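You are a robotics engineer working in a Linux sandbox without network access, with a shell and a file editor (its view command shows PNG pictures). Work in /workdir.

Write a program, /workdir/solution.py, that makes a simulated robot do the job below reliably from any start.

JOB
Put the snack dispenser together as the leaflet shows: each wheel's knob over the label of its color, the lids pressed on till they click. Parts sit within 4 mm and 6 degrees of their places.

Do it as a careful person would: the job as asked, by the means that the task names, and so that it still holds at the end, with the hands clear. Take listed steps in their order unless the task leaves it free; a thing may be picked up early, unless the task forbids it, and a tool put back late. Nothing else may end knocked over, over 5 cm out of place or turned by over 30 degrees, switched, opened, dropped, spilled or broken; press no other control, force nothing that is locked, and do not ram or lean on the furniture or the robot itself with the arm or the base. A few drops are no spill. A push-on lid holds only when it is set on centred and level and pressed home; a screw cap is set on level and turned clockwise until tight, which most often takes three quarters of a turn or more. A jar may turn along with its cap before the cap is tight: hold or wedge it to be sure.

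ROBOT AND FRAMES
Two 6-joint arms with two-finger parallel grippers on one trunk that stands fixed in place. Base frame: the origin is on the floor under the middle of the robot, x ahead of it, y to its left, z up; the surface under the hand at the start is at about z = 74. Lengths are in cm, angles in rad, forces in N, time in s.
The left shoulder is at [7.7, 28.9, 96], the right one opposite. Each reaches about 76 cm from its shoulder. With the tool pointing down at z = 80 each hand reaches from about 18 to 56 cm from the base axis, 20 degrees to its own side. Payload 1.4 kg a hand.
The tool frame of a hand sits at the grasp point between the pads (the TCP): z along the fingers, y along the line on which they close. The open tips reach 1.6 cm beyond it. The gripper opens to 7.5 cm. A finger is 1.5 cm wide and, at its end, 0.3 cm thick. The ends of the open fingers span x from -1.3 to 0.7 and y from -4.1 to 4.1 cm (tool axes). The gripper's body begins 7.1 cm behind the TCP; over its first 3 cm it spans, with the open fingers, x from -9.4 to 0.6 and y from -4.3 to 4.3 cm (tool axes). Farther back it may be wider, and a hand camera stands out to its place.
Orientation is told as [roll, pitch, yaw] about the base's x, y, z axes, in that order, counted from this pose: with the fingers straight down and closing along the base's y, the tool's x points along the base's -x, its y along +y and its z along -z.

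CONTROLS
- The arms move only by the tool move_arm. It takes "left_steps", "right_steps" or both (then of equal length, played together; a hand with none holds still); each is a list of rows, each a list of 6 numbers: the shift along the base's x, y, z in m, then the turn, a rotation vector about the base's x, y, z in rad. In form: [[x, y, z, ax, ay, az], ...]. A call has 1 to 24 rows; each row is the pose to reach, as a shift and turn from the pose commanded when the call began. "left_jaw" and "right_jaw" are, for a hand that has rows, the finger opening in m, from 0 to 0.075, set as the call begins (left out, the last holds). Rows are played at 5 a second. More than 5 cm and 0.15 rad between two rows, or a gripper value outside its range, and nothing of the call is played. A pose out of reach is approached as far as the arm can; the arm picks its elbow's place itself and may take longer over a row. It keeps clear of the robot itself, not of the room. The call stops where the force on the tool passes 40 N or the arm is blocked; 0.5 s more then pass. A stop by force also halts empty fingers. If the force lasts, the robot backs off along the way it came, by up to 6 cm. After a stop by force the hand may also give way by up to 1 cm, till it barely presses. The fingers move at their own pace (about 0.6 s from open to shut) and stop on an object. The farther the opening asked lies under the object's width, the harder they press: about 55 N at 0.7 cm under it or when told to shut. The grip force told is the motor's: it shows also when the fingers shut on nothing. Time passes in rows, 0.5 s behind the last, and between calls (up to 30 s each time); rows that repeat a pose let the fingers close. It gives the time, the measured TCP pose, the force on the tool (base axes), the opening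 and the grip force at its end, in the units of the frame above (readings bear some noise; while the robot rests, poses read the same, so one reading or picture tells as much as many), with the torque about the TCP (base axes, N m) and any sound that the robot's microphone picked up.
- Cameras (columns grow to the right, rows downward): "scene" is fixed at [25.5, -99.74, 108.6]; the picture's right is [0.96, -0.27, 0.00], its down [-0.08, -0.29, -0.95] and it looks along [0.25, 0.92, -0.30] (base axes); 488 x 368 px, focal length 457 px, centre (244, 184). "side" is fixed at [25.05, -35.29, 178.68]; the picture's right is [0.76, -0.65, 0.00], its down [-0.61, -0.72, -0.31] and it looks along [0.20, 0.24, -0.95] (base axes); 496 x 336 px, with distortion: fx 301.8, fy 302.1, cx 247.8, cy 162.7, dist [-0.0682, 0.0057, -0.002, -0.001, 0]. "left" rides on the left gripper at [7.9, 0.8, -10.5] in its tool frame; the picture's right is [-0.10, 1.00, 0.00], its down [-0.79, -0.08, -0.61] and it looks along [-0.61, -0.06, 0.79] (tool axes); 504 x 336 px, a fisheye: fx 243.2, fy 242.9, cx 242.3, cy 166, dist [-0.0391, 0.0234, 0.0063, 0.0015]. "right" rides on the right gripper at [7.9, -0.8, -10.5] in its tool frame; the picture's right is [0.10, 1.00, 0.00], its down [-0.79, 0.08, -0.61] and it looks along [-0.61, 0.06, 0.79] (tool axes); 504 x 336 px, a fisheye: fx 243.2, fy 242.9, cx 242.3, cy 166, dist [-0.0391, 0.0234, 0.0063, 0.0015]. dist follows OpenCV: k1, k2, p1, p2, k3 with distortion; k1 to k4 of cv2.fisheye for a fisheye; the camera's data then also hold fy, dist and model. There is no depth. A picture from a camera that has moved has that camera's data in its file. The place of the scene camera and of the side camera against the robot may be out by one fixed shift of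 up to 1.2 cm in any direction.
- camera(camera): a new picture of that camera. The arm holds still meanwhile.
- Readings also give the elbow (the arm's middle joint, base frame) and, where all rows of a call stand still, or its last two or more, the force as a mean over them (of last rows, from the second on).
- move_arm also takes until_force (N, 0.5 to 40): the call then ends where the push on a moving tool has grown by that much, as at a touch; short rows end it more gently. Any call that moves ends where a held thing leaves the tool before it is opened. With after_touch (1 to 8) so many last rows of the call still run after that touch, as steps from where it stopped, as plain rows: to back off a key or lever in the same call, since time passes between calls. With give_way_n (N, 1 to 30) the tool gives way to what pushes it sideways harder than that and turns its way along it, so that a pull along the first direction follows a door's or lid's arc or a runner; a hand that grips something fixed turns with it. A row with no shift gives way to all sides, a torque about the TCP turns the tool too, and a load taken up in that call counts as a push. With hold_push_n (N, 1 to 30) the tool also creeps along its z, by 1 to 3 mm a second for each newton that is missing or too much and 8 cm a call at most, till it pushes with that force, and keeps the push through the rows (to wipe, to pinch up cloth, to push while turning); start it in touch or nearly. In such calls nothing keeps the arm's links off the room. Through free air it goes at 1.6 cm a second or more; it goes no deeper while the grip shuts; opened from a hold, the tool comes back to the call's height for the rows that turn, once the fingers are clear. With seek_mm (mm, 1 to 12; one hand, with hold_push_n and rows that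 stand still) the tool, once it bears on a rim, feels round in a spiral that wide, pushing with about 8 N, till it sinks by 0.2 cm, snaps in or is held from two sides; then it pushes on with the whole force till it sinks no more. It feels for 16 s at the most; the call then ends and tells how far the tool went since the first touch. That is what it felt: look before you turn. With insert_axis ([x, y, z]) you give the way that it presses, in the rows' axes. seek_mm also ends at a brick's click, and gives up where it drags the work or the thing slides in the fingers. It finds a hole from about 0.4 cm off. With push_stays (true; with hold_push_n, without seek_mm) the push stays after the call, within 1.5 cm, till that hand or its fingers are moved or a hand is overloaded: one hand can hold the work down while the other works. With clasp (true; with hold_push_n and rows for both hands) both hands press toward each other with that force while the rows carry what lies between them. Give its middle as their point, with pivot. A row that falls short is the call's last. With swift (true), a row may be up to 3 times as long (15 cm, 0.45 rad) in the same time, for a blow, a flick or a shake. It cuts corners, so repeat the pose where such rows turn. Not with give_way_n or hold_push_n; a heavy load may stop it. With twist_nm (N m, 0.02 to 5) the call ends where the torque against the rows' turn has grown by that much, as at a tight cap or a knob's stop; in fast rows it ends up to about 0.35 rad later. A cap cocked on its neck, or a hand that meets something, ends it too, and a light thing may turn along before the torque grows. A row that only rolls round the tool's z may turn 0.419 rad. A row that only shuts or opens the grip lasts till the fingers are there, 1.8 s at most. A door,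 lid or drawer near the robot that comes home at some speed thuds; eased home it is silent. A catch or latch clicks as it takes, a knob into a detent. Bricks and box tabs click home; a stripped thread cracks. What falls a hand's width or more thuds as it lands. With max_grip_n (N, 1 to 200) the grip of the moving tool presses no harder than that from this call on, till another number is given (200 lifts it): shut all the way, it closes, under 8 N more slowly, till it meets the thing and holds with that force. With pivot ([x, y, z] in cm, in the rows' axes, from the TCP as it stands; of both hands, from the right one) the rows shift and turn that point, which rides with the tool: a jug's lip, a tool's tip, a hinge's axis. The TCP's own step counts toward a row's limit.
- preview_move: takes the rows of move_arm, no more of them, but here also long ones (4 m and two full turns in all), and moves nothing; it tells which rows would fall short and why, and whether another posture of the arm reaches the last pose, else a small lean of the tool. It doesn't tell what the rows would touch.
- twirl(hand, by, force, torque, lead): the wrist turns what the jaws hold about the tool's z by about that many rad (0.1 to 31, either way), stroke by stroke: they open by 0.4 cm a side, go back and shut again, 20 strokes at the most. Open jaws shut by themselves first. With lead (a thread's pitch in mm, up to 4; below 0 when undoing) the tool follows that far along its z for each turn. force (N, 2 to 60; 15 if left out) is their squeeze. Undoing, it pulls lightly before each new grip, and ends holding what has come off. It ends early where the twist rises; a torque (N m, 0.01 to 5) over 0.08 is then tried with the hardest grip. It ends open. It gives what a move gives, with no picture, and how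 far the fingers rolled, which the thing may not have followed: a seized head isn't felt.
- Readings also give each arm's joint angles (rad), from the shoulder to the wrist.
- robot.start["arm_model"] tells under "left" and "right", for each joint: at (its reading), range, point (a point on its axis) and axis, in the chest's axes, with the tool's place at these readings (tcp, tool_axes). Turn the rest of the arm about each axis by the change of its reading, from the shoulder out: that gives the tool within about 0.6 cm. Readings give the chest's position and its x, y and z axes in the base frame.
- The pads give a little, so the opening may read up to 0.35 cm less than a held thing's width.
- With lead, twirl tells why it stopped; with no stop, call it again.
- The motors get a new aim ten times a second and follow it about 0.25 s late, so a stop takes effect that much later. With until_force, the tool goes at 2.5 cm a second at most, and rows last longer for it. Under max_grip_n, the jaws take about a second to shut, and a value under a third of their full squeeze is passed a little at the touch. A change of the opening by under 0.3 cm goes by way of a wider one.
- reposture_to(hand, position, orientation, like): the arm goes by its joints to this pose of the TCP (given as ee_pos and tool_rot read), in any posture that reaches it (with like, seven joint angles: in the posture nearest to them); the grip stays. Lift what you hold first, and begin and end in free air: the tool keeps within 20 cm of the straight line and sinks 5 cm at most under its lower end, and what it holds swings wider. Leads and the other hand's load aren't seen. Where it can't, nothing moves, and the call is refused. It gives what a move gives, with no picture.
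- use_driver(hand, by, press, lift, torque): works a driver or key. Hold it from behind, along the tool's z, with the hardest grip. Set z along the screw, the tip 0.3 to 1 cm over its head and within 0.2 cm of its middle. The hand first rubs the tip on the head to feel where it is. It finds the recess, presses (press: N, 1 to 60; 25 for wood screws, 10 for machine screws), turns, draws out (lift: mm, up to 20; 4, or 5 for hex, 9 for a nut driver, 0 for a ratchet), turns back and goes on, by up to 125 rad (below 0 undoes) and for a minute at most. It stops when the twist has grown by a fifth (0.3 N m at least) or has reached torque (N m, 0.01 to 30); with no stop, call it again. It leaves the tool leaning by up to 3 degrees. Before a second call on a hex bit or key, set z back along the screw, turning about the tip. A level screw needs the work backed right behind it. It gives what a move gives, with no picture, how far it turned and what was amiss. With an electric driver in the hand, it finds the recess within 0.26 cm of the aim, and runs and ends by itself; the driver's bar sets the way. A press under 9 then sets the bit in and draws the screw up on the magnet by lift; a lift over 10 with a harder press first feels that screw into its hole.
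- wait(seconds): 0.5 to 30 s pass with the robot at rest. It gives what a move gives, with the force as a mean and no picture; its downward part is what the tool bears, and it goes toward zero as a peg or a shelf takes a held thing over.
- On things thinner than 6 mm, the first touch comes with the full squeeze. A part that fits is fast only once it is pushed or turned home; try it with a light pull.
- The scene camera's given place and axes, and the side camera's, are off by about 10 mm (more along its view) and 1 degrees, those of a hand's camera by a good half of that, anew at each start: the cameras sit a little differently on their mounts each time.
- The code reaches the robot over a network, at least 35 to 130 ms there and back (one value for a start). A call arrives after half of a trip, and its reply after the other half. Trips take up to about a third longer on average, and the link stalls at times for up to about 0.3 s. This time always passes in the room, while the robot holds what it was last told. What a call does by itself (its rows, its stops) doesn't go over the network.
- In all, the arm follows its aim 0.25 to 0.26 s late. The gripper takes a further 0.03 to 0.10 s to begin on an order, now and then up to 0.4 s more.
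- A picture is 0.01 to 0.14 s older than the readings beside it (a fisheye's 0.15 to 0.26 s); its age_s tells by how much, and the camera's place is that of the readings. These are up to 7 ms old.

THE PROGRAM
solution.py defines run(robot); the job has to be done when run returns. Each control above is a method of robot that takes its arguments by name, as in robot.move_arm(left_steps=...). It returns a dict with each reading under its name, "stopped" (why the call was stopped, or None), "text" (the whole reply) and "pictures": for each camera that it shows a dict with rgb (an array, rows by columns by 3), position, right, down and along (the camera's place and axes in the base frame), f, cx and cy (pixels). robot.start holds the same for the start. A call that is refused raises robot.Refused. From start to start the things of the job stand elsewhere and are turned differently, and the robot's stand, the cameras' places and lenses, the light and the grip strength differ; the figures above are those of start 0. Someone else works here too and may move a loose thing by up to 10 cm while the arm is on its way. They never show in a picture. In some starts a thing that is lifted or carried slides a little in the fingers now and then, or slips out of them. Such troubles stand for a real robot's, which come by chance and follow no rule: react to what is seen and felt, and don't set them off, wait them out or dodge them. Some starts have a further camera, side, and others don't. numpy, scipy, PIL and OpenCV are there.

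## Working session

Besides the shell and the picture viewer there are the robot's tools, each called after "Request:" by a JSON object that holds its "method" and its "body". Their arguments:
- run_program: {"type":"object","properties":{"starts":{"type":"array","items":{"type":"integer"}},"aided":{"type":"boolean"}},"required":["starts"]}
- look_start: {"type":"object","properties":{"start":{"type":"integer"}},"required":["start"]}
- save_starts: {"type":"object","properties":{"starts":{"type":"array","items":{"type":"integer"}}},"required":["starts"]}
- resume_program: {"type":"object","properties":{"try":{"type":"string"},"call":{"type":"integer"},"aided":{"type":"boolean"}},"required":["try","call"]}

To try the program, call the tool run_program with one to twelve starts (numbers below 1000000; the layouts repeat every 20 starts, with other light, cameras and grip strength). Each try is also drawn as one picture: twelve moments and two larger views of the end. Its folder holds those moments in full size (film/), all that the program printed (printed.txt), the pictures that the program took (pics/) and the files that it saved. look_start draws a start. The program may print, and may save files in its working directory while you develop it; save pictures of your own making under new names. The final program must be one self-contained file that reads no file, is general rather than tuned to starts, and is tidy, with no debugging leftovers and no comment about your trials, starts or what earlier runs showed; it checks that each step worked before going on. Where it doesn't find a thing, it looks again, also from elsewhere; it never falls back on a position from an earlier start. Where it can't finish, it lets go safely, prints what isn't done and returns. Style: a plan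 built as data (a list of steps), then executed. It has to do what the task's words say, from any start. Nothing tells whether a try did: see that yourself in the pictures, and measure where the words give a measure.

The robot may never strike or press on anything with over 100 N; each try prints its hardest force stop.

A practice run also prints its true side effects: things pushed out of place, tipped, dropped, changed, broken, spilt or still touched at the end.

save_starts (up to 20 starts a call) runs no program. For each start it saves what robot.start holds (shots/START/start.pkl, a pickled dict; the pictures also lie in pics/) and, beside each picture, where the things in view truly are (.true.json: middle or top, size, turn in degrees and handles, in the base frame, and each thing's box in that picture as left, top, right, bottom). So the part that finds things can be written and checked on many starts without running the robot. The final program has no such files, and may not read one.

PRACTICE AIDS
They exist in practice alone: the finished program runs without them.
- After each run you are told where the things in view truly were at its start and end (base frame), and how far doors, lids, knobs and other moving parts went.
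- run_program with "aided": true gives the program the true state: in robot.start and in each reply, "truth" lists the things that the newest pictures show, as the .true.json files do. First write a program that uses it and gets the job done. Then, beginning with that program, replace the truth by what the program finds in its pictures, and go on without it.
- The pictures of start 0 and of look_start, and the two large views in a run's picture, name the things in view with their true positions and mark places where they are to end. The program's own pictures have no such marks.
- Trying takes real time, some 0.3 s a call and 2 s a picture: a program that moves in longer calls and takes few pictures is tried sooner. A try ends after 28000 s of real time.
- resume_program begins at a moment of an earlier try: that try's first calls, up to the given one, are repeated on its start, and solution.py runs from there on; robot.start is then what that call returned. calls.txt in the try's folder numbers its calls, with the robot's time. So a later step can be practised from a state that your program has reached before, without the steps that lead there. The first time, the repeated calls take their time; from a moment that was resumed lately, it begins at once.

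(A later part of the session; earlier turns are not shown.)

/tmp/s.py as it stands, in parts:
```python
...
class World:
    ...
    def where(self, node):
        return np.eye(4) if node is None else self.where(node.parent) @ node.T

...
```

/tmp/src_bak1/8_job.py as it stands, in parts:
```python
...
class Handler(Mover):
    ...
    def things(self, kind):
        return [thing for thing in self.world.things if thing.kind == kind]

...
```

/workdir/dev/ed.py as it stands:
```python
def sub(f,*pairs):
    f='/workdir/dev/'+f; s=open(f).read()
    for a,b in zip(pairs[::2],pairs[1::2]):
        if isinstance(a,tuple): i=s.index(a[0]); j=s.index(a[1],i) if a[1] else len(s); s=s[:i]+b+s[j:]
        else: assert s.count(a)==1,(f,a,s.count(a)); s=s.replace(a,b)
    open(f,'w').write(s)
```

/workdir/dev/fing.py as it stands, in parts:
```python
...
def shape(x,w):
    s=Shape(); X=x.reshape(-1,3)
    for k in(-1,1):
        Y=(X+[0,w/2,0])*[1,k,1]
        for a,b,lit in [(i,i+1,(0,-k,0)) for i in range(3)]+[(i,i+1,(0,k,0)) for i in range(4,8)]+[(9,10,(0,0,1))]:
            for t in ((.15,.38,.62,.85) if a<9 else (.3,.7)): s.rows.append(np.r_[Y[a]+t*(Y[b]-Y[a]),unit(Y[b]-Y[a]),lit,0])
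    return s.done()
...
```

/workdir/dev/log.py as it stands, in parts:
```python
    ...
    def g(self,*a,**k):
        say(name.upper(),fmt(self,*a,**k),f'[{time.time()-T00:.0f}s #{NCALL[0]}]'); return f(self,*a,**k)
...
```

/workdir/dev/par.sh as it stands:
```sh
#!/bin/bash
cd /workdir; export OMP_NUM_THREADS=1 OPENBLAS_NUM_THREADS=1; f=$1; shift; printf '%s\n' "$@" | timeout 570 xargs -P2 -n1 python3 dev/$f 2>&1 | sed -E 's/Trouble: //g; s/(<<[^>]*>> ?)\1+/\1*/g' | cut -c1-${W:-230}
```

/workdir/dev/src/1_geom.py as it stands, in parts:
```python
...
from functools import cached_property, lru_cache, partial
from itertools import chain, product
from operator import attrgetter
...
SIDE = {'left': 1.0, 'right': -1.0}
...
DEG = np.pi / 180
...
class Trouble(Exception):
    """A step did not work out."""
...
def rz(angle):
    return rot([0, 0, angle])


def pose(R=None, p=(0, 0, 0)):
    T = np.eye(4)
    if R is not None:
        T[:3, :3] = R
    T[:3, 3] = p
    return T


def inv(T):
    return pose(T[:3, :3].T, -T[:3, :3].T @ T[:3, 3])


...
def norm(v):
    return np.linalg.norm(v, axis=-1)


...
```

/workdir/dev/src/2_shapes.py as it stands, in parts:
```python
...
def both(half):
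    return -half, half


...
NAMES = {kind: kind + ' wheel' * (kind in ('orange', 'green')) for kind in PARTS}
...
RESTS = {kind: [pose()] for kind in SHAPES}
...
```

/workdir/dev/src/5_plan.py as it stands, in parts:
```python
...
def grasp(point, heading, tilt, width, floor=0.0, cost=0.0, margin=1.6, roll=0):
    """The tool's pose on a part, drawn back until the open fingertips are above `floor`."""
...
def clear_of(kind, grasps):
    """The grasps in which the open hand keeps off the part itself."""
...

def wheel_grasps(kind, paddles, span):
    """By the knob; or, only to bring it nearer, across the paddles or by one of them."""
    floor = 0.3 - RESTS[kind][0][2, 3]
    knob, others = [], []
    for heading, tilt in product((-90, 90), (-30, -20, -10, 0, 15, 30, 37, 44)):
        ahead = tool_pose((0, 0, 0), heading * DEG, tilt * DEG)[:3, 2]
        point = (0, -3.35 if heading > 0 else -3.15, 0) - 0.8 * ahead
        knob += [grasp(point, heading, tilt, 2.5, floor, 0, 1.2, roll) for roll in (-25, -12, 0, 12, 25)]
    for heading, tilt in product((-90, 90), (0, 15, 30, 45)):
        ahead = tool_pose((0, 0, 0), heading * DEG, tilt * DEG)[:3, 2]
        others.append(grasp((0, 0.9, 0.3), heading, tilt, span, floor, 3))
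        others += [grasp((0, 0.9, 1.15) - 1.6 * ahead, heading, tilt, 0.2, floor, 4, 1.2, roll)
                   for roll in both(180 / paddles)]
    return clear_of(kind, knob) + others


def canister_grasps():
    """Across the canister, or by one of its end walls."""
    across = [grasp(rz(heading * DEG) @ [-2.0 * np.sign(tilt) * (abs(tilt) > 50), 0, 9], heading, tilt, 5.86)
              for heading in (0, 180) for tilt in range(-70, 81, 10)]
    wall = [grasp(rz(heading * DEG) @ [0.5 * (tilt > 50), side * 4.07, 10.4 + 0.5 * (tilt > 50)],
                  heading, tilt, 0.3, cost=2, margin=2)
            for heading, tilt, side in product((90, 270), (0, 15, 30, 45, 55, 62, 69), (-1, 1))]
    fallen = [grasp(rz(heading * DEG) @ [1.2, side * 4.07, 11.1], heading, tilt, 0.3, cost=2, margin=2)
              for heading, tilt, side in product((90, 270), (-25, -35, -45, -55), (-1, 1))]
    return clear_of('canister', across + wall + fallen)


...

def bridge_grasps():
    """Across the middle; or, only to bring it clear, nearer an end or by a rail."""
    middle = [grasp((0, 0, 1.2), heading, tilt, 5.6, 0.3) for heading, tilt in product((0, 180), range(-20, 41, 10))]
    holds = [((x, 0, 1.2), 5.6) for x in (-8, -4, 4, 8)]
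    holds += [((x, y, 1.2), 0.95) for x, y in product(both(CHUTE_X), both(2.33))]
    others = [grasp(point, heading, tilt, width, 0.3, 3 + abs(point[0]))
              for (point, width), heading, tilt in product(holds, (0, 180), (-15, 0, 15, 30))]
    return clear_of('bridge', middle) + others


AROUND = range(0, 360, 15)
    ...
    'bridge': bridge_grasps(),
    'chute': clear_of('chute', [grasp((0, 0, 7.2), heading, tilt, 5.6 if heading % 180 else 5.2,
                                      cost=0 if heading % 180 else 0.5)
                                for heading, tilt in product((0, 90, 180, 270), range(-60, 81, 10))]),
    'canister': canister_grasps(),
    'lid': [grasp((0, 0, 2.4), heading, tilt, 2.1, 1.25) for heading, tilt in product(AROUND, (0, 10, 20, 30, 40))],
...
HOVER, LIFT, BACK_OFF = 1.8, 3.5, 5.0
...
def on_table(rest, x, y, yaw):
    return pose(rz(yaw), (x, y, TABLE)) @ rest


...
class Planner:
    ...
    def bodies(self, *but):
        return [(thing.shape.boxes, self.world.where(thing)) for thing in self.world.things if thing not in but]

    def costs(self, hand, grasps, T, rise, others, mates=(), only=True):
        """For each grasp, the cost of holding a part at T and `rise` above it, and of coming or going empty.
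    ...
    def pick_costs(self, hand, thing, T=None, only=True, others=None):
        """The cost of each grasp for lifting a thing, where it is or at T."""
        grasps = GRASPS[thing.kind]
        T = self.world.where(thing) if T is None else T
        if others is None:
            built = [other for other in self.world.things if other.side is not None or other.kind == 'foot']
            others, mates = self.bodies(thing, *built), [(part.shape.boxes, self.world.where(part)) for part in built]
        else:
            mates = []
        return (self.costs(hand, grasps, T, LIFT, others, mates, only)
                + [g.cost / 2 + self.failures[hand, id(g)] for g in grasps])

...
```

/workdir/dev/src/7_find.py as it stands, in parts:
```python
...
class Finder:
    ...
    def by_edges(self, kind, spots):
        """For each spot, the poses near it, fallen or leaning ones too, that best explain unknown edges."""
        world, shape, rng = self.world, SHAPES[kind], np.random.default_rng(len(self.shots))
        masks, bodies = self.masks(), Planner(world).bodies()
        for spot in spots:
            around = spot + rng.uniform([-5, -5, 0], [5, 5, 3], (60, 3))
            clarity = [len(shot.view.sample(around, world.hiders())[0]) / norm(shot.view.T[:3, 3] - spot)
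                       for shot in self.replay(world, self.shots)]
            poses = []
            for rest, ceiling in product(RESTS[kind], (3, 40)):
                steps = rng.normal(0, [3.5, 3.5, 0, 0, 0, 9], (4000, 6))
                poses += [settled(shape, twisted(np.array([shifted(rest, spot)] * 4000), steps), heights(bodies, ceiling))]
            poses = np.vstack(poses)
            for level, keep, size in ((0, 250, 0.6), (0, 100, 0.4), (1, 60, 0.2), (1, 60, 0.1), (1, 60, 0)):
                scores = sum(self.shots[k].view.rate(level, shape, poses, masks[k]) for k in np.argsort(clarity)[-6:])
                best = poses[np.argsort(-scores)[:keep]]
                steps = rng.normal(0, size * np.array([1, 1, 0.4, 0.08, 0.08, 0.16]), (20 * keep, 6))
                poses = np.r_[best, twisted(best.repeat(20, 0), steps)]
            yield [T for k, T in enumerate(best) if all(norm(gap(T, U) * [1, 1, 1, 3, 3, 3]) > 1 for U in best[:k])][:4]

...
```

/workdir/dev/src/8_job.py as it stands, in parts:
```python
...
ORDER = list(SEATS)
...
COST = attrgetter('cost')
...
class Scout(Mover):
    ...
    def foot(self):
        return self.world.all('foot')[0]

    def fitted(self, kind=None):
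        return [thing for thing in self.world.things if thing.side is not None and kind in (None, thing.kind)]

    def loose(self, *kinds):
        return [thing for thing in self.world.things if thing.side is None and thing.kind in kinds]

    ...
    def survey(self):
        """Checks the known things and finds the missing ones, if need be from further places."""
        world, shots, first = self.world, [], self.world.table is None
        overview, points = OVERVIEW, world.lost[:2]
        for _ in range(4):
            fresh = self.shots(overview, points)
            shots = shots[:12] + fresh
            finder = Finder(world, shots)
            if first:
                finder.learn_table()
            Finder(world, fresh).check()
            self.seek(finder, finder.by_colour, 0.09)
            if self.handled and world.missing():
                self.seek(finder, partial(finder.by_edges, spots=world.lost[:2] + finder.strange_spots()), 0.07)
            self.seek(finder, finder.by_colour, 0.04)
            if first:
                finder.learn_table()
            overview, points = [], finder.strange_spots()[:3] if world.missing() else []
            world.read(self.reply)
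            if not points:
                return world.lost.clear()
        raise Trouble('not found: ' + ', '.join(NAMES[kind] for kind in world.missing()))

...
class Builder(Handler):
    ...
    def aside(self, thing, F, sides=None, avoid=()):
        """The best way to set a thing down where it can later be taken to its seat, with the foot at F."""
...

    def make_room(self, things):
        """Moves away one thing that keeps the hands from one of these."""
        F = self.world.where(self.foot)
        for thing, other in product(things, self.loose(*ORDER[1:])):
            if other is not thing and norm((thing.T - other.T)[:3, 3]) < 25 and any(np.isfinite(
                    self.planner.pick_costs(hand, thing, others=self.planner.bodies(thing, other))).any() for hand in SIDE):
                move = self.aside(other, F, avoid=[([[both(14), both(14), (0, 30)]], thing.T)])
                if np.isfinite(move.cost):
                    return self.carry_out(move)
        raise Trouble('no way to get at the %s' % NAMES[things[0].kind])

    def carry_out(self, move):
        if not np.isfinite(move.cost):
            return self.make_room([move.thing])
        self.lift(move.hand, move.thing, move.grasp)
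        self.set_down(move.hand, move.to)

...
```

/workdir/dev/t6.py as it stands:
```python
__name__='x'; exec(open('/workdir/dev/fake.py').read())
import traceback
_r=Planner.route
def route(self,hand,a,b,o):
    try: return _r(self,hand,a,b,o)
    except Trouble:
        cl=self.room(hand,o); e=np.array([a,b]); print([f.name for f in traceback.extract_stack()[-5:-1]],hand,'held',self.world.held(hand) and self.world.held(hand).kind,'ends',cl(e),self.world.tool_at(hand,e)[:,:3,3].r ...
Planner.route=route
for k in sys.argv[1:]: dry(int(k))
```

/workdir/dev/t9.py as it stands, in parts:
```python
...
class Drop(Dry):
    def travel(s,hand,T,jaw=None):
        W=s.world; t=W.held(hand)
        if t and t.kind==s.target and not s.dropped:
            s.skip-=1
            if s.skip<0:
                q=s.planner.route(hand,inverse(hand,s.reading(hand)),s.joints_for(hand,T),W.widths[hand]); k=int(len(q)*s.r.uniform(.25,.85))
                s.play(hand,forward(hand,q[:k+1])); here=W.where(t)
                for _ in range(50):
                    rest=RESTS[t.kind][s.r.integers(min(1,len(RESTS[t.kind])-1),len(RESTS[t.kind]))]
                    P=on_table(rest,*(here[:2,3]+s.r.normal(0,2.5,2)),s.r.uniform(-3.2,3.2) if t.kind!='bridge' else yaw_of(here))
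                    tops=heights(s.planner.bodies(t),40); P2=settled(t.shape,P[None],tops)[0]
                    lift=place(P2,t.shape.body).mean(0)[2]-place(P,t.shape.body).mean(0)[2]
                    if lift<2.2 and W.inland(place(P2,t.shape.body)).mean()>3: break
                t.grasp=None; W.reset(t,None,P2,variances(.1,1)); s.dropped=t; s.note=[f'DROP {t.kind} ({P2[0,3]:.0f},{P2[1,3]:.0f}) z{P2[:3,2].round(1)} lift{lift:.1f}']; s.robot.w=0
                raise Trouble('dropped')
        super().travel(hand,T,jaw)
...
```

```bash
cd /workdir/dev; python3 - <<'E'
from ed import sub
sub('src/5_plan.py',
"def wheel_grasps(",'''def fallen_grasps(kind, rest, points, width, cost, tilts=range(-15, 61, 15)):
    """From above, across a part that lies in one of its rests. The points are given as it lies."""
    grasps = [grasp(point, heading, tilt, width, 0.35, cost + k / 2)
              for (k, point), heading, tilt in product(enumerate(points), (0, 180), tilts)]
    return clear_of(kind, [g._replace(T=inv(RESTS[kind][rest]) @ g.T) for g in grasps])


def wheel_grasps(''',
("    fallen = [grasp(rz(heading * DEG) @ [1.2","def bridge_grasps"),'''    mouth = [grasp(rz(heading * DEG) @ [1.2, side * 4.07, 11.1], heading, tilt, 0.3, cost=2, margin=2)
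             for heading, tilt, side in product((90, 270), (-25, -35, -45, -55), (-1, 1))]
    return (clear_of('canister', across + wall + mouth) + fallen_grasps('canister', 1, [(1, 0, 7), (-2, 0, 7)], 5.84, 2)
            + fallen_grasps('canister', 2, [(-6.3, 0, 4.4), (-6.7, 0, 4.4)], 4.9, 6, (40, 50, 60)))


def leg_grasps():
    standing = [grasp((0, 0, 7), heading, tilt, 2.0, margin=2) for heading, tilt in product(AROUND, range(10, 51, 10))]
    return standing + fallen_grasps('leg', 1, [(x, 0, 1.2) for x in (1.3, -0.2, 2.8, -1.7, -3.2)], 2.0, 1)


def chute_grasps():
    standing = [grasp((0, 0, 7.2), heading, tilt, 5.6 if heading % 180 else 5.2, cost=0 if heading % 180 else 0.5)
                for heading, tilt in product((0, 90, 180, 270), range(-60, 81, 10))]
    points = [(1.5, 0, 4), (-1, 0, 4)]
    return clear_of('chute', standing) + fallen_grasps('chute', 1, points, 5.2, 2) + fallen_grasps('chute', 2, points, 5.6, 2)


''',
("    'chute': clear_of('chute', [grasp","    'canister': canister_grasps"),"    'chute': chute_grasps(),\n",
'"""Across the canister, or by one of its end walls."""','"""Across the canister or by one of its end walls; if it lies, also by the spout."""')
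sub('src/8_job.py',
("    def make_room(self","    def carry_out"),'''    def make_room(self, things):
        """Moves away one of the fewest parts that keep the hands from one of these things."""
        planner = self.planner
        for count, thing in product((1, 2, 3), things):
            near = [other for other in self.loose(*ORDER[1:]) if 0 < norm((thing.T - other.T)[:3, 3]) < 25]
            for blockers in combinations(near, count):
                others = planner.bodies(thing, self.foot, *blockers, *self.fitted())
                if np.isfinite([planner.pick_costs(hand, thing, others=others) for hand in SIDE]).any():
                    room = [([[both(16), both(16), (0, 30)]], on_table(pose(), *thing.T[:2, 3], 0))]
                    move = min([self.aside(other, self.foot.T, avoid=room) for other in blockers], key=COST)
                    if np.isfinite(move.cost):
                        return self.carry_out(move)
        raise Trouble('no way to get at the %s' % NAMES[things[0].kind])

''',"        for _ in range(4):\n            F, things","        for _ in range(7):\n            F, things")
sub('src/5_plan.py',("        if others is None:\n            built","        return (self.costs(hand, grasps, T, LIFT"),'''        built = [part for part in self.world.things if part.side is not None or part.kind == 'foot']
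        others = self.bodies(thing, *built) if others is None else others
        mates = [(part.shape.boxes, self.world.where(part)) for part in built] if T is None else []
        T = self.world.where(thing) if T is None else T
''',"        T = self.world.where(thing) if T is None else T\n        built","        built",
"        others = self.bodies(thing, *built) if others is None else others\n","        others = self.bodies(thing, *built * (T is None)) if others is None else others\n")
sub('src/1_geom.py',"import chain, product","import chain, combinations, product")
sub('src/7_find.py',"            yield [T for k, T in enumerate(best)","""            if kind == 'leg':
                best = [T @ pose(rz(np.arctan2(-T[2, 1], -T[2, 0]))) for T in best]
            yield [T for k, T in enumerate(best)""")
E
sed -i 's/                for _ in range(50):/                for n in range(300):/; s/s.r.normal(0,2.5,2)/s.r.normal(0,2.5+n\/30,2)/' t9.py
./par.sh t9.py $(for k in 0 1 2 3 4 5 6 7 8 9 10 11; do echo $k:leg $k:canister $k:chute; done)
```

```text
0 OK 15s DROP leg (47,-21) z[-0.9 -0.5  0. ] lift0.0 legR30
0 OK 23s DROP chute (61,35) z[-1.  -0.3  0. ] lift0.0 chuL30>T chuL30
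0 OK 42s DROP canister (29,14) z[ 0.3 -0.9  0.2] lift1.0 canR6>TL canL90p
1 OK 15s DROP leg (34,-26) z[1.  0.1 0. ] lift0.0 legR15
1 OK 34s DROP canister (32,7) z[ 0.9  0.4 -0.1] lift1.0 canL26p>T canL30
2 OK 15s DROP leg (45,-22) z[-0.3 -1.   0. ] lift2.1 legR41
1 OK 39s DROP chute (31,2) z[ 0.3  0.9 -0.3] lift1.2 chuL3>TL chuL15>TL chuL15>TL chuL30>T chuL20
2 OK 38s DROP canister (37,11) z[ 1.  -0.3  0. ] lift0.0 canL15>TL canR90p
3 OK 13s DROP leg (39,-6) z[0.9 0.4 0. ] lift1.8 legR15>TL legR30 legR30
2 OK 49s DROP chute (51,23) z[ 0.4 -0.9  0. ] lift0.0 chuL45>TL chuR15>TL chuR15>TL chuR0>TL chuR50>T chuR20
3 OK 16s DROP chute (37,23) z[ 0.9  0.3 -0.3] lift1.3 chuL28>TL chuL40
3 UNDONE 18s sim446 DROP canister (57,19) z[-0.7 -0.7  0.2] lift0.7 <<dropped>> <<no way to get at the canister>> *<<no way to get at the canister>>
4 OK 16s DROP leg (44,5) z[-0.5 -0.9  0. ] lift1.8 legR30>T legR20
4 OK 31s DROP canister (43,11) z[ 0.4  0.9 -0.2] lift1.1 canL29>T canL20
5 OK 11s DROP leg (48,-13) z[ 1.   0.  -0.3] lift2.0 legR20>TL legR40 legR30
4 OK 39s DROP chute (34,17) z[0.8 0.5 0. ] lift0.0 chuL30>TL chuR0>TL chuR20>T chuR30
5 UNDONE 15s sim421 DROP canister (56,19) z[0.8 0.5 0. ] lift0.0 <<dropped>> <<no way to get at the canister>> *<<no way to get at the canister>>
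5 UNDONE 9s sim200 DROP chute (52,16) z[-1.   0.1  0. ] lift0.0 <<dropped>> <<no way to get at the chute>> *<<no way to get at the chute>>
6 OK 17s DROP leg (42,-12) z[1.  0.  0.1] lift1.3 legR29>TL legR30
6 OK 25s DROP canister (52,7) z[ 0.8 -0.6  0.2] lift0.7 canL44>TL canL30
6 OK 17s DROP chute (49,11) z[ 0.9 -0.4  0. ] lift0.0 chuL40 chuL30>TL chuL40
7 OK 16s DROP leg (34,-19) z[0.9 0.3 0. ] lift0.0 legR15
7 OK 40s DROP canister (54,20) z[ 0.2 -1.   0. ] lift0.0 canL55p canL40x>TL canL21p
7 OK 31s DROP chute (51,20) z[-0.3 -1.   0. ] lift1.9 chuR40 canL20>T chuL33>TL chuL30>T chuL30
8 OK 16s DROP leg (43,-0) z[-0.4 -0.9  0. ] lift1.8 legR45>T legR20
8 OK 17s DROP chute (46,11) z[-0.4 -0.9  0.3] lift1.1 chuL31>TL chuL40
8 OK 29s DROP canister (52,3) z[-0.1  1.   0. ] lift0.0 canL50>T canL30
9 OK 15s DROP leg (48,-4) z[-0.2 -1.   0. ] lift1.8 legR30>T legR20
9 OK 23s DROP canister (61,35) z[-0.3 -0.9  0. ] lift0.0 canL40
9 OK 16s DROP chute (49,-5) z[-0.3  1.   0. ] lift1.6 chuL34>TL chuL30 chuL40
10 OK 12s DROP leg (45,-13) z[-1.  -0.1  0. ] lift0.0 legR30
10 OK 17s DROP chute (48,22) z[-0.9  0.4  0. ] lift0.0 chuL30>T chuL20
10 OK 34s DROP canister (30,-15) z[-0.   1.   0.3] lift1.2 canL14>T canL30
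11 OK 21s DROP leg (46,-29) z[0.9 0.5 0. ] lift0.0 legR15>TL legR30
11 OK 20s DROP chute (38,-14) z[-0.1  1.   0.3] lift1.0 chuR32>TL chuR20
11 OK 31s DROP canister (58,13) z[-0.8  0.7  0. ] lift0.0 canL50>T canL20
```

```bash
cd /workdir/dev; ls; wc -l src/*; cat mk.sh; cat all.sh; cat par.sh; cat tr.sh
```

```text
P.pkl
all.sh
am.py
am2.py
ba.py
base0.py
c1.py
cams.pkl
crop.py
d1.py
ed.py
ex1.py
ex2.py
ex3.py
ex4.py
fake.py
fing.py
lg.sh
lib.py
lint.py
log.py
mk.sh
par.sh
res.py
sh.py
src
t1.py
t2.py
t3.py
t4.py
t5.py
t6.py
t7.py
t8.py
t9.py
tools.py
tr.sh
vis0.py
x1.py
x2.py
x3.py
x4.py
x5.py
   168 src/1_geom.py
   285 src/2_shapes.py
   196 src/3_vision.py
   235 src/4_world.py
   402 src/5_plan.py
   111 src/6_move.py
   209 src/7_find.py
   584 src/8_job.py
    46 src/9_main.py
  2236 total
#!/bin/bash
cd /workdir/dev; cat src/[1-9]*.py tools.py log.py "$@" > ../solution.py
#!/bin/bash
cd /workdir; export OMP_NUM_THREADS=1 OPENBLAS_NUM_THREADS=1; (timeout 560 python3 dev/t6.py 0 1 2 3 4 5 6 7 8 9 > /tmp/f0.txt 2>&1 &  timeout 560 python3 dev/t6.py 10 11 12 13 14 15 16 17 18 19 > /tmp/f1.txt 2>&1; wait); cat /tmp/f0.txt /tmp/f1.txt | cut -c1-330
#!/bin/bash
cd /workdir; export OMP_NUM_THREADS=1 OPENBLAS_NUM_THREADS=1; f=$1; shift; printf '%s\n' "$@" | timeout 570 xargs -P2 -n1 python3 dev/$f 2>&1 | sed -E 's/Trouble: //g; s/(<<[^>]*>> ?)\1+/\1*/g' | cut -c1-${W:-230}
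#!/bin/bash
# short digest of runs
for d in /workdir/runs/$1*; do echo "== $(basename $d): $(grep -E '^(GRIP|SET_DOWN|INSERT|TROUBLE|FORGET|SURVEY)' $d/log.txt | sed -E 's/^GRIP (...)\(([^)]*)\) (.).*/\1\U\3/; s/^SET_DOWN.*/>T/; s/^INSERT.*/+/; s/^TROUBLE ([^[]*)\[.*(#[0-9]+)/<<\1\2>>/; s/^FORGET (.*) by (\w+).*/(forget \1 \2)/; s/^SURVEY.*/S/' | tr '\n' ' ' | sed 's/ >T/>T/g; s/ +/+/g')"; done
```

```bash
cd /workdir/dev; cat src/1_*.py src/2_*.py
```

```text
"""Assembles the snack dispenser.

The hand cameras fit edge models of the parts. A Kalman filter keeps the parts'
poses together with each arm's errors. Lengths are in cm, angles in rad.
"""
from collections import Counter, namedtuple
from copy import deepcopy
from functools import cached_property, lru_cache, partial
from itertools import chain, combinations, product
from operator import attrgetter

import cv2
import numpy as np
from scipy.linalg import block_diag
from scipy.spatial import ConvexHull
from scipy.spatial.transform import Rotation

TABLE = 74.0
SIDE = {'left': 1.0, 'right': -1.0}
OTHER = {'left': 'right', 'right': 'left'}
DEG = np.pi / 180
UP = np.array([0.0, 0.0, 1.0])


class Trouble(Exception):
    """A step did not work out."""


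# ------------------------------------------------------------------ geometry

def rot(vector):
    return cv2.Rodrigues(np.asarray(vector, float))[0]


def rx(angle):
    return rot([angle, 0, 0])


def ry(angle):
    return rot([0, angle, 0])


def rz(angle):
    return rot([0, 0, angle])


def pose(R=None, p=(0, 0, 0)):
    T = np.eye(4)
    if R is not None:
        T[:3, :3] = R
    T[:3, 3] = p
    return T


def inv(T):
    return pose(T[:3, :3].T, -T[:3, :3].T @ T[:3, 3])


def place(T, points):
    """Points moved by a pose, or by each of a stack of poses."""
    return np.asarray(points, float) @ np.swapaxes(T[..., :3, :3], -1, -2) + T[..., None, :3, 3]


def shifted(T, shift):
    out = T.copy()
    out[..., :3, 3] += shift
    return out


def twist(T, step):
    """T shifted by step[:3] and turned about its own origin by step[3:]."""
    return pose(rot(step[3:]) @ T[:3, :3], T[:3, 3] + step[:3])


def twisted(poses, steps):
    """The same for stacks of poses and twists."""
    out = shifted(poses, steps[:, :3])
    out[:, :3, :3] = Rotation.from_rotvec(steps[:, 3:]).as_matrix() @ poses[:, :3, :3]
    return out


def gap(A, B):
    """The twist that takes B to A."""
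    return np.r_[A[:3, 3] - B[:3, 3], Rotation.from_matrix(A[:3, :3] @ B[:3, :3].T).as_rotvec()]


def lever(arm):
    """Carries a twist over to a point that lies `arm` away."""
    A = np.eye(6)
    A[:3, 3:] = np.cross(arm, np.eye(3))
    return A


def unit(v):
    return v / (np.linalg.norm(v, axis=-1, keepdims=True) + 1e-12)


def norm(v):
    return np.linalg.norm(v, axis=-1)


def yaw_of(T):
    return np.arctan2(T[1, 0], T[0, 0])


# ---------------------------------------------------------------- kinematics

DOWN = np.diag([-1.0, 1.0, -1.0])
FLANGE = np.array([[0.0, 0, 1], [0, 1, 0], [-1, 0, 0]])
UPPER, FORE, KINK = 26.4, np.hypot(24.5, 6), np.arctan2(24.5, 6)
WRIST, HAND = 7.4, np.array([16.63, 0, -4.4])
JOINT_LOW = np.array([-2.5, -1.53, -KINK, -1.535, -1.535, -2.059])
JOINT_HIGH = np.array([2.5, 2.05, 1.48, 1.535, 1.535, 2.059])


def shoulder(hand):
    return np.array([6.0, 30.0 * SIDE[hand], 96.0])


def skeleton(hand, q):
    """Elbow and both wrist joints for: base yaw, shoulder, elbow, wrist pitch, wrist yaw, roll."""
    angles = np.cumsum(q[..., 1:4], -1) + [0, KINK, np.pi / 2]
    out = 2 + np.cumsum([UPPER, FORE, WRIST] * np.sin(angles), -1)
    up = np.cumsum([UPPER, FORE, WRIST] * np.cos(angles), -1)
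    return shoulder(hand) + np.stack([out * np.cos(q[..., :1]), out * np.sin(q[..., :1]), up], -1)


def forward(hand, q):
    """Tool pose for joint angles, or for rows of them."""
    arm = Rotation.from_euler('ZY', np.stack([q[..., 0], q[..., 1:4].sum(-1)], -1))
    R = (arm * Rotation.from_euler('ZX', q[..., 4:])).as_matrix()
    T = np.zeros(q.shape[:-1] + (4, 4))
    T[..., :3, :3], T[..., :3, 3], T[..., 3, 3] = R @ FLANGE, skeleton(hand, q)[..., 2, :] + R @ HAND, 1
    return T


def sag_torques(q):
    """What gravity puts on shoulder, elbow and wrist pitch, in N m."""
    wrist = 0.6 * np.cos(q[..., 1:4].sum(-1))
    elbow = 4.9 * np.cos(q[..., 1] + q[..., 2] - 0.24) + wrist
    return np.stack([8.4 * np.sin(q[..., 1]) + elbow, elbow, wrist], -1)


def inverse(hand, T):
    """Joint angles for a pose or a stack of poses; the elbow is straight where out of reach."""
    R = T[..., :3, :3] @ FLANGE.T
    w = T[..., :3, 3] - R @ HAND - shoulder(hand)
    yaw = np.arctan2(w[..., 1], w[..., 0])
    c, s = np.cos(yaw)[..., None], np.sin(yaw)[..., None]
    out, across = c * R[..., 0, :] + s * R[..., 1, :], c * R[..., 1, :] - s * R[..., 0, :]
    pitch = np.arctan2(-R[..., 2, 0], out[..., 0])
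    r = np.hypot(w[..., 0], w[..., 1]) - 2 - WRIST * np.cos(pitch)
    h = w[..., 2] + WRIST * np.sin(pitch)
    bend = np.arccos(np.clip((r * r + h * h - UPPER ** 2 - FORE ** 2) / (2 * UPPER * FORE), -1, 1))
    lean = np.arctan2(r, h) - np.arctan2(FORE * np.sin(bend), UPPER + FORE * np.cos(bend))
    return np.stack([yaw, lean, bend - KINK, pitch - lean - bend + KINK,
                     np.arcsin(np.clip(across[..., 0], -1, 1)),
                     np.arctan2(-across[..., 2], across[..., 1])], -1)


def tool_pose(point, heading, tilt, roll=0.0):
    """Fingers down, leant by `tilt` so that they point toward `heading`."""
    return pose(rz(heading) @ ry(-tilt) @ DOWN @ rz(roll), point)


def read_pose(reply, hand):
    R = Rotation.from_euler('xyz', reply[hand + '_tool_rot']).as_matrix()
    return pose(R @ DOWN, reply[hand + '_ee_pos'])


# -------------------------------------------------------------------- shapes

class Shape:
    """Edges to look for, convex solids that hide edges, and boxes to keep clear of.

    An edge's `lit` points to the side of it that is usually the brighter one.
    """
    SPACING = 0.35

    def __init__(self):
        self.frame = np.eye(4)
        self.rows, self.solids = [], []

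    def line(self, a, b, lit=(0, 0, 0), radius=0.0):
        a, b = place(self.frame, [a, b])
        length = norm(b - a)
        n = max(1, int((length - 0.3) / self.SPACING))
        for t in 0.5 + (np.arange(n) - (n - 1) / 2) / n * max(length - 0.3, 0) / length:
            self.rows.append(np.r_[a + t * (b - a), (b - a) / length, self.frame[:3, :3] @ lit, radius])

    def arc(self, centre, r, lit=0, start=0.0, sweep=2 * np.pi):
        n = int(max(12 * sweep / (2 * np.pi), r * sweep / self.SPACING))
        R = self.frame[:3, :3]
        for angle in start + (np.arange(n) + 0.5) / n * sweep:
            u = np.array([np.cos(angle), np.sin(angle), 0])
            self.rows.append(np.r_[place(self.frame, [centre + r * u])[0], R @ np.cross(UP, u), R @ u * lit, 0])

    def rect(self, centre, hx, hy, lit=0, r=0.0):
        for k, (a, b) in enumerate([(hx, hy), (hy, hx)] * 2):
            R = rz(k * np.pi / 2)
            self.line(centre + R @ [a, r - b, 0], centre + R @ [a, b - r, 0], R[:, 0] * lit)
            if r:
                self.arc(centre + R @ [a - r, b - r, 0], r, lit, k * np.pi / 2, np.pi / 2)

    def posts(self, hx, hy, low, high):
        for x, y in product((-hx, hx), (-hy, hy)):
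            self.line((x, y, low), (x, y, high))

    def rod(self, x, r, low, high):
        for side in (-r, r):
            self.line((x, 0, low), (x, 0, high), radius=side)
        self.hull([(x + r * np.cos(a), r * np.sin(a), z) for a in np.arange(8) * np.pi / 4 for z in (low, high)])

    def hull(self, points):
        planes = ConvexHull(place(self.frame, points)).equations
        self.solids.append(planes[np.unique(planes.round(4), axis=0, return_index=True)[1]])

    def block(self, xs, ys, zs):
        self.hull(list(product(xs, ys, zs)))

    def slab(self, hx, hy, r, height):
        self.hull([(i * (hx - a), j * (hy - b), z) for i, j in product((-1, 1), repeat=2)
                   for a, b in ((0, 0.8 * r), (0.8 * r, 0)) for z in (0, height)])

    def finish(self, *boxes):
        """Each box is given by its lowest and highest x, y and z."""
        rows = np.array(self.rows)
        self.points, self.ways, self.lit, self.radius = rows[:, :3], rows[:, 3:6], rows[:, 6:9], rows[:, 9]
        most = max([len(planes) for planes in self.solids] + [1])
        self.planes = np.array([np.vstack([planes] + [planes[:1]] * (most - len(planes)))
                                for planes in self.solids]).reshape(-1, most, 4)
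        self.boxes = np.array(boxes, float).reshape(-1, 3, 2)
        self.skin = np.vstack([np.zeros((0, 3))] + [box_skin(box) for box in self.boxes])
        return self

    @cached_property
    def body(self):
        """Points spread evenly inside the boxes."""
        rng = np.random.default_rng(0)
        sizes = np.ptp(self.boxes, axis=2)
        shares = np.maximum(sizes, 1).prod(1)
        k = rng.choice(len(shares), 80, p=shares / shares.sum())
        return self.boxes[k].mean(2) + rng.uniform(-0.45, 0.45, (80, 3)) * sizes[k]

    def __deepcopy__(self, memo):
        return self


def box_skin(box, spacing=2.2):
    grid = np.stack(np.meshgrid(*[np.linspace(a, b, 2 + int((b - a) / spacing)) for a, b in box]), -1).reshape(-1, 3)
    return grid[np.isclose(grid[:, :, None], box).any((1, 2))]


def both(half):
    return -half, half


SOCKET_X, CHUTE_X = 10.8, 4.7
LABEL_Y, LABEL_Z = -4.76, 1.68


def foot_shape():
    s = Shape()
    s.slab(12.94, 6.42, 1.6, 1.68)
    s.rect((0, 0, 1.68), 12.91, 6.39, 1, 1.6)
    s.rect((0, 0, 0.18), 12.94, 6.42, 1, 1.6)
    for k in (-1, 1):
        s.rod(k * SOCKET_X, 1.54, 1.68, 3.8)
        s.arc((k * SOCKET_X, 0, 3.8), 1.54)
        s.arc((k * SOCKET_X, 0, 3.8), 1.02, 1)
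        s.arc((k * SOCKET_X, 0, 1.68), 1.54, 1)
        s.rect((k * CHUTE_X, LABEL_Y, LABEL_Z), 4.035, 1.24, -1)
    return s.finish([both(13), both(6.5), (0, 1.8)],
                    *[[(x - 1.5, x + 1.5), both(1.5), (1.8, 3.8)] for x in both(SOCKET_X)])


def bridge_shape():
    s = Shape()
    s.slab(12.47, 2.8, 0.9, 1.6)
    s.rect((0, 0, 0.06), 12.46, 2.78, 0, 0.9)
    s.rect((0, 0, 1.6), 12.5, 2.82, 0, 0.9)
    for k in (-1, 1):
        s.arc((k * SOCKET_X, 0, 1.6), 0.62, 1)
        s.rect((k * CHUTE_X, 0, 1.6), 2.25, 1.85, 1)
    return s.finish([both(12.5), both(2.8), (0, 1.6)])


def block_shape():
    s = Shape()
    s.block(both(6.5), both(2.8), (0, 2.6))
    s.posts(6.5, 2.8, 0, 2.6)
    for z in (0.13, 2.6):
        s.rect((0, 0, z), 6.5, 2.8)
    return s.finish([both(6.5), both(2.8), (0, 2.6)])


def leaflet_shape():
    s = Shape()
    s.frame = pose(rx(62 * DEG), (0, -2.6, 13.4))
    s.block(both(21), both(14.85), (-0.3, 0))
    s.rect((0, 0, 0), 21, 14.85, -1)
    return s.finish(*[[both(21), (0.53 * z - 9.7, 9.7), (z, z + 4.4)] for z in np.arange(6) * 4.4])


def leg_shape():
    s = Shape()
    s.rod(0, 0.98, 0, 8.5)
    s.rod(0, 0.58, 8.5, 10.3)
    for z, r in ((0, 0.98), (8.52, 0.98), (10.48, 0.47)):
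        s.arc((0, 0, z), r)
    return s.finish([both(1), both(1), (0, 8.5)], [both(0.6), both(0.6), (8.5, 10.5)])


def chute_shape():
    s = Shape()
    hx, hy, wall, slot, low, floor, top = 2.8, 2.6, 0.31, 0.55, 2.4, 4.6, 8.8
    s.block(both(2.2), both(1.8), (0, low))
    s.block(both(hx), both(hy), (low, floor))
    s.posts(2.2, 1.8, 0, low)
    s.rect((0, 0, 0), 2.2, 1.8)
    s.posts(hx, hy, low, top)
    s.rect((0, 0, low), hx, hy)
    for i in (-1, 1):
        s.block((i * hx, i * (hx - wall)), both(hy), (floor, top))
        s.line((i * hx, -hy, top), (i * hx, hy, top), (-i, 0, 0))
        s.line((i * (hx - wall), wall - hy, top), (i * (hx - wall), hy - wall, top), (i, 0, 0))
        s.line((-slot, i * hy, floor), (slot, i * hy, floor))
        for j in (-1, 1):
            s.block((i * slot, i * hx), (j * hy, j * (hy - wall)), (floor, top))
            for inset, lit in ((0, -j), (wall, j)):
                y = j * (hy - inset)
                s.line((i * (slot + 0.5), y, top), (i * (hx - inset), y, top), (0, lit, 0))
                s.line((i * slot, y, floor), (i * slot, y, top - 0.75))
    return s.finish([both(hx), both(hy), (low, top)], [both(2.2), both(1.8), (0, low)])


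def canister_shape():
    s = Shape()
    hx, hy, wall, low, rim, top = 4.24, 2.93, 0.34, 1.29, 10.44, 11.2
    for i in (-1, 1):
        s.block((i * hx, i * (hx - wall)), both(hy), (rim, top))
        s.block(both(hx), (i * hy, i * (hy - wall)), (rim, top))
    s.rect((0, 0, top), hx, hy, -1)
    s.rect((0, 0, top), hx - wall, hy - wall, 1)
    s.rect((0, 0, rim), hx, hy)
    s.rect((0, 0, rim), hx - wall, hy - wall)
    s.posts(4.2, 2.9, low, rim)
    s.rect((0, 0, low), 4.2, 2.9)
    s.rect((0, 0, 0.08), 2.45, 2.23)
    s.rect((0, 0, 1.49), 2.17, 1.96)
    return s.finish([both(4.2), both(2.9), (low, 6)], [both(2.45), both(2.25), (0, low)],
                    *[[(x - 0.15, x + 0.15), both(2.9), (6, top)] for x in both(4.07)],
                    *[[both(4.2), (y - 0.15, y + 0.15), (6, top)] for y in both(2.77)])


def lid_shape():
    s = Shape()
    s.block(both(4.33), both(3.02), (0.64, 0.97))
    s.block(both(3.8), both(2.41), (0, 0.64))
    s.rect((0, 0, 0.97), 4.33, 3.02, 1)
    s.rect((0, 0, 0.64), 4.33, 3.02, 1)
    s.rect((0, 0, 0), 3.8, 2.41, 1)
    s.rod(0, 0.83, 0.97, 2.22)
    s.arc((0, 0, 2.52), 1.05, -1)
    s.arc((0, 0, 0.97), 0.83, 1)
    return s.finish([both(4.3), both(3), (0, 1)], [both(1), both(1), (1, 2.7)])


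def wheel_shape(paddles):
    s = Shape()
    axle = s.frame = pose(rx(-np.pi / 2))
    s.rod(0, 1.31, -3.67, -2.4)
    s.rod(0, 0.35, -2.4, -1.19)
    s.rod(0, 0.35, 2.93, 3.8)
    for z, r in ((-3.67, 1.31), (-2.4, 1.31), (3.8, 0.35)):
        s.arc((0, 0, z), r)
    for k in range(paddles):
        s.frame = axle @ pose(rz(np.pi / 2 + np.pi * (1 + 2 * k) / paddles))
        s.block((0, 2.1), both(0.08), (-1.19, 2.93))
        s.line((2.1, 0, -1.19), (2.1, 0, 2.93))
        for z in (-1.19, 2.93):
            s.line((0.7, 0, z), (2.1, 0, z))
    return s.finish([both(1.9), (-1.2, 2.9), both(1.6)], [both(1.2), (-3.7, -2.4), both(1.2)],
                    [both(0.4), (-2.4, 3.8), both(0.4)])


SHAPES = {'foot': foot_shape(), 'bridge': bridge_shape(), 'block': block_shape(), 'leg': leg_shape(),
          'chute': chute_shape(), 'canister': canister_shape(), 'lid': lid_shape(),
          'orange': wheel_shape(4), 'green': wheel_shape(6), 'leaflet': leaflet_shape()}

PARTS = {'foot': 1, 'leaflet': 1, 'block': 1, 'leg': 2, 'bridge': 1, 'chute': 2, 'orange': 1, 'green': 1,
         'canister': 2, 'lid': 2}
FIXTURES = ('leaflet', 'block')
NAMES = {kind: kind + ' wheel' * (kind in ('orange', 'green')) for kind in PARTS}

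# How each kind can rest on the table: first as it should stand, then as it may lie after a fall.
RESTS = {kind: [pose()] for kind in SHAPES}
RESTS['orange'], RESTS['green'] = [pose(p=1.58 * UP)], [pose(p=1.88 * UP)]
RESTS['leg'] += [pose(ry(90 * DEG), (-4.7, 0, 0.98))]
RESTS['chute'] += [pose(ry(90 * DEG), (-5, 0, 2.8)), pose(ry(90 * DEG) @ rz(90 * DEG), (-5, 0, 2.6))]
RESTS['canister'] += [pose(ry(90 * DEG), (-6, 0, 4.22)), pose(ry(90 * DEG) @ rz(90 * DEG), (-6, 0, 2.92))]

# Each surface's lightness, warmth and greenness against the table's, from least to most.
BLACK, WOOD = [(-9, -0.6), both(0.3), both(0.15)], [(-1.2, 0.4), (0.35, 0.9), both(0.2)]
TINTS = {'table': [(-0.9, 0.6), both(0.04), both(0.05)], 'foot': BLACK, 'lid': BLACK, 'bridge': WOOD, 'block': WOOD,
         'orange': [both(9), (0.95, 9), both(9)], 'green': [both(9), both(9), (0.35, 9)],
         'canister': [(-0.9, 0.1), (-0.5, -0.06), (-0.05, 0.12)], 'chute': [(-0.8, 0.6), (0.035, 0.2), both(0.06)],
         'leg': [(-1.2, 0.6), (0.025, 0.3), both(0.06)], 'leaflet': [(0.2, 9), both(0.2), both(0.06)]}

FINGER_INNER = [(-0.47, 0.02, 1.5), (-1.75, 0.01, 0), (-3.27, 0.11, -1.7), (-4.9, 0.24, -3.4)]
FINGER_OUTER = [(0.64, 0.25, 1.4), (0.64, 0.51, 0), (0.64, 0.74, -1.3), (0.65, 1.31, -2.7), (0.65, 1.86, -4)]


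@lru_cache(64)
def finger_outline(width):
    s = Shape()
    for k in (-1, 1):
        s.frame = pose(np.diag([1, k, 1]), (0, k * width / 2, 0))
        for outline, lit in ((FINGER_INNER, -1), (FINGER_OUTER, 1)):
            for a, b in zip(outline, outline[1:]):
                s.line(a, b, (0, lit, 0))
        for y in (0.1, 0.2):
            s.line((0.51, y - 0.05, 1.6), (0.51, y + 0.05, 1.6), (0, 0, 1))
    return s.finish()


@lru_cache(64)
def hand_solid(width):
    """What the hand hides from a camera."""
    s = Shape()
    s.line((0, 0, 0), UP)
    for k in (-1, 1):
        s.frame = pose(np.diag([1, k, 1]), (0, k * width / 2, 0))
        s.hull([(0.8, -0.15, 1.8), (-0.6, -0.15, 1.8), (0.8, 0.45, 1.8), (-0.6, 0.45, 1.8), (0.9, -0.15, -7),
                (0.9, 3.2, -7), (-8, -0.15, -7), (-8, 3.2, -7), (0.9, 2.8, -5)])
    s.frame = np.eye(4)
    s.block((-9.5, 1.5), both(6), (-14, -6.3))
    return s.finish()


@lru_cache(64)
def hand_balls(width):
    """Balls (x, y, z, radius) that fill the hand."""
    balls = []
    for z, back, thick in ((1.45, -0.7, 0.3), (0.8, -1.2, 0.4), (0, -1.9, 0.52), (-1, -2.9, 0.8),
                           (-2, -4, 1.2), (-3.4, -5.8, 1.8), (-5.4, -9.2, 2.8)):
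        r = thick / 2
        for x in np.linspace(back + r, 0.7 - r, 2 + int((0.7 - back) / (1.0 + thick))):
            balls += [(x, k * (width / 2 + r), z, r) for k in (-1, 1)]
    balls += [(x, y, -7.6, 1.6) for x in (-8, -5.6, -3.2, -0.8) for y in np.linspace(-4.2, 4.2, 5)]
    balls += [(-4.4, 0, z, 3.3) for z in (-11, -14, -17)]
    balls += [(-8, 0, -9.5, 2.2), (-8.5, 0, -16.6, 3.2), (1.5, 0, -10, 1.8), (4.8, 0, -10.6, 1.6), (8.3, 0, -11.2, 2.6)]
    return np.array(balls)
```

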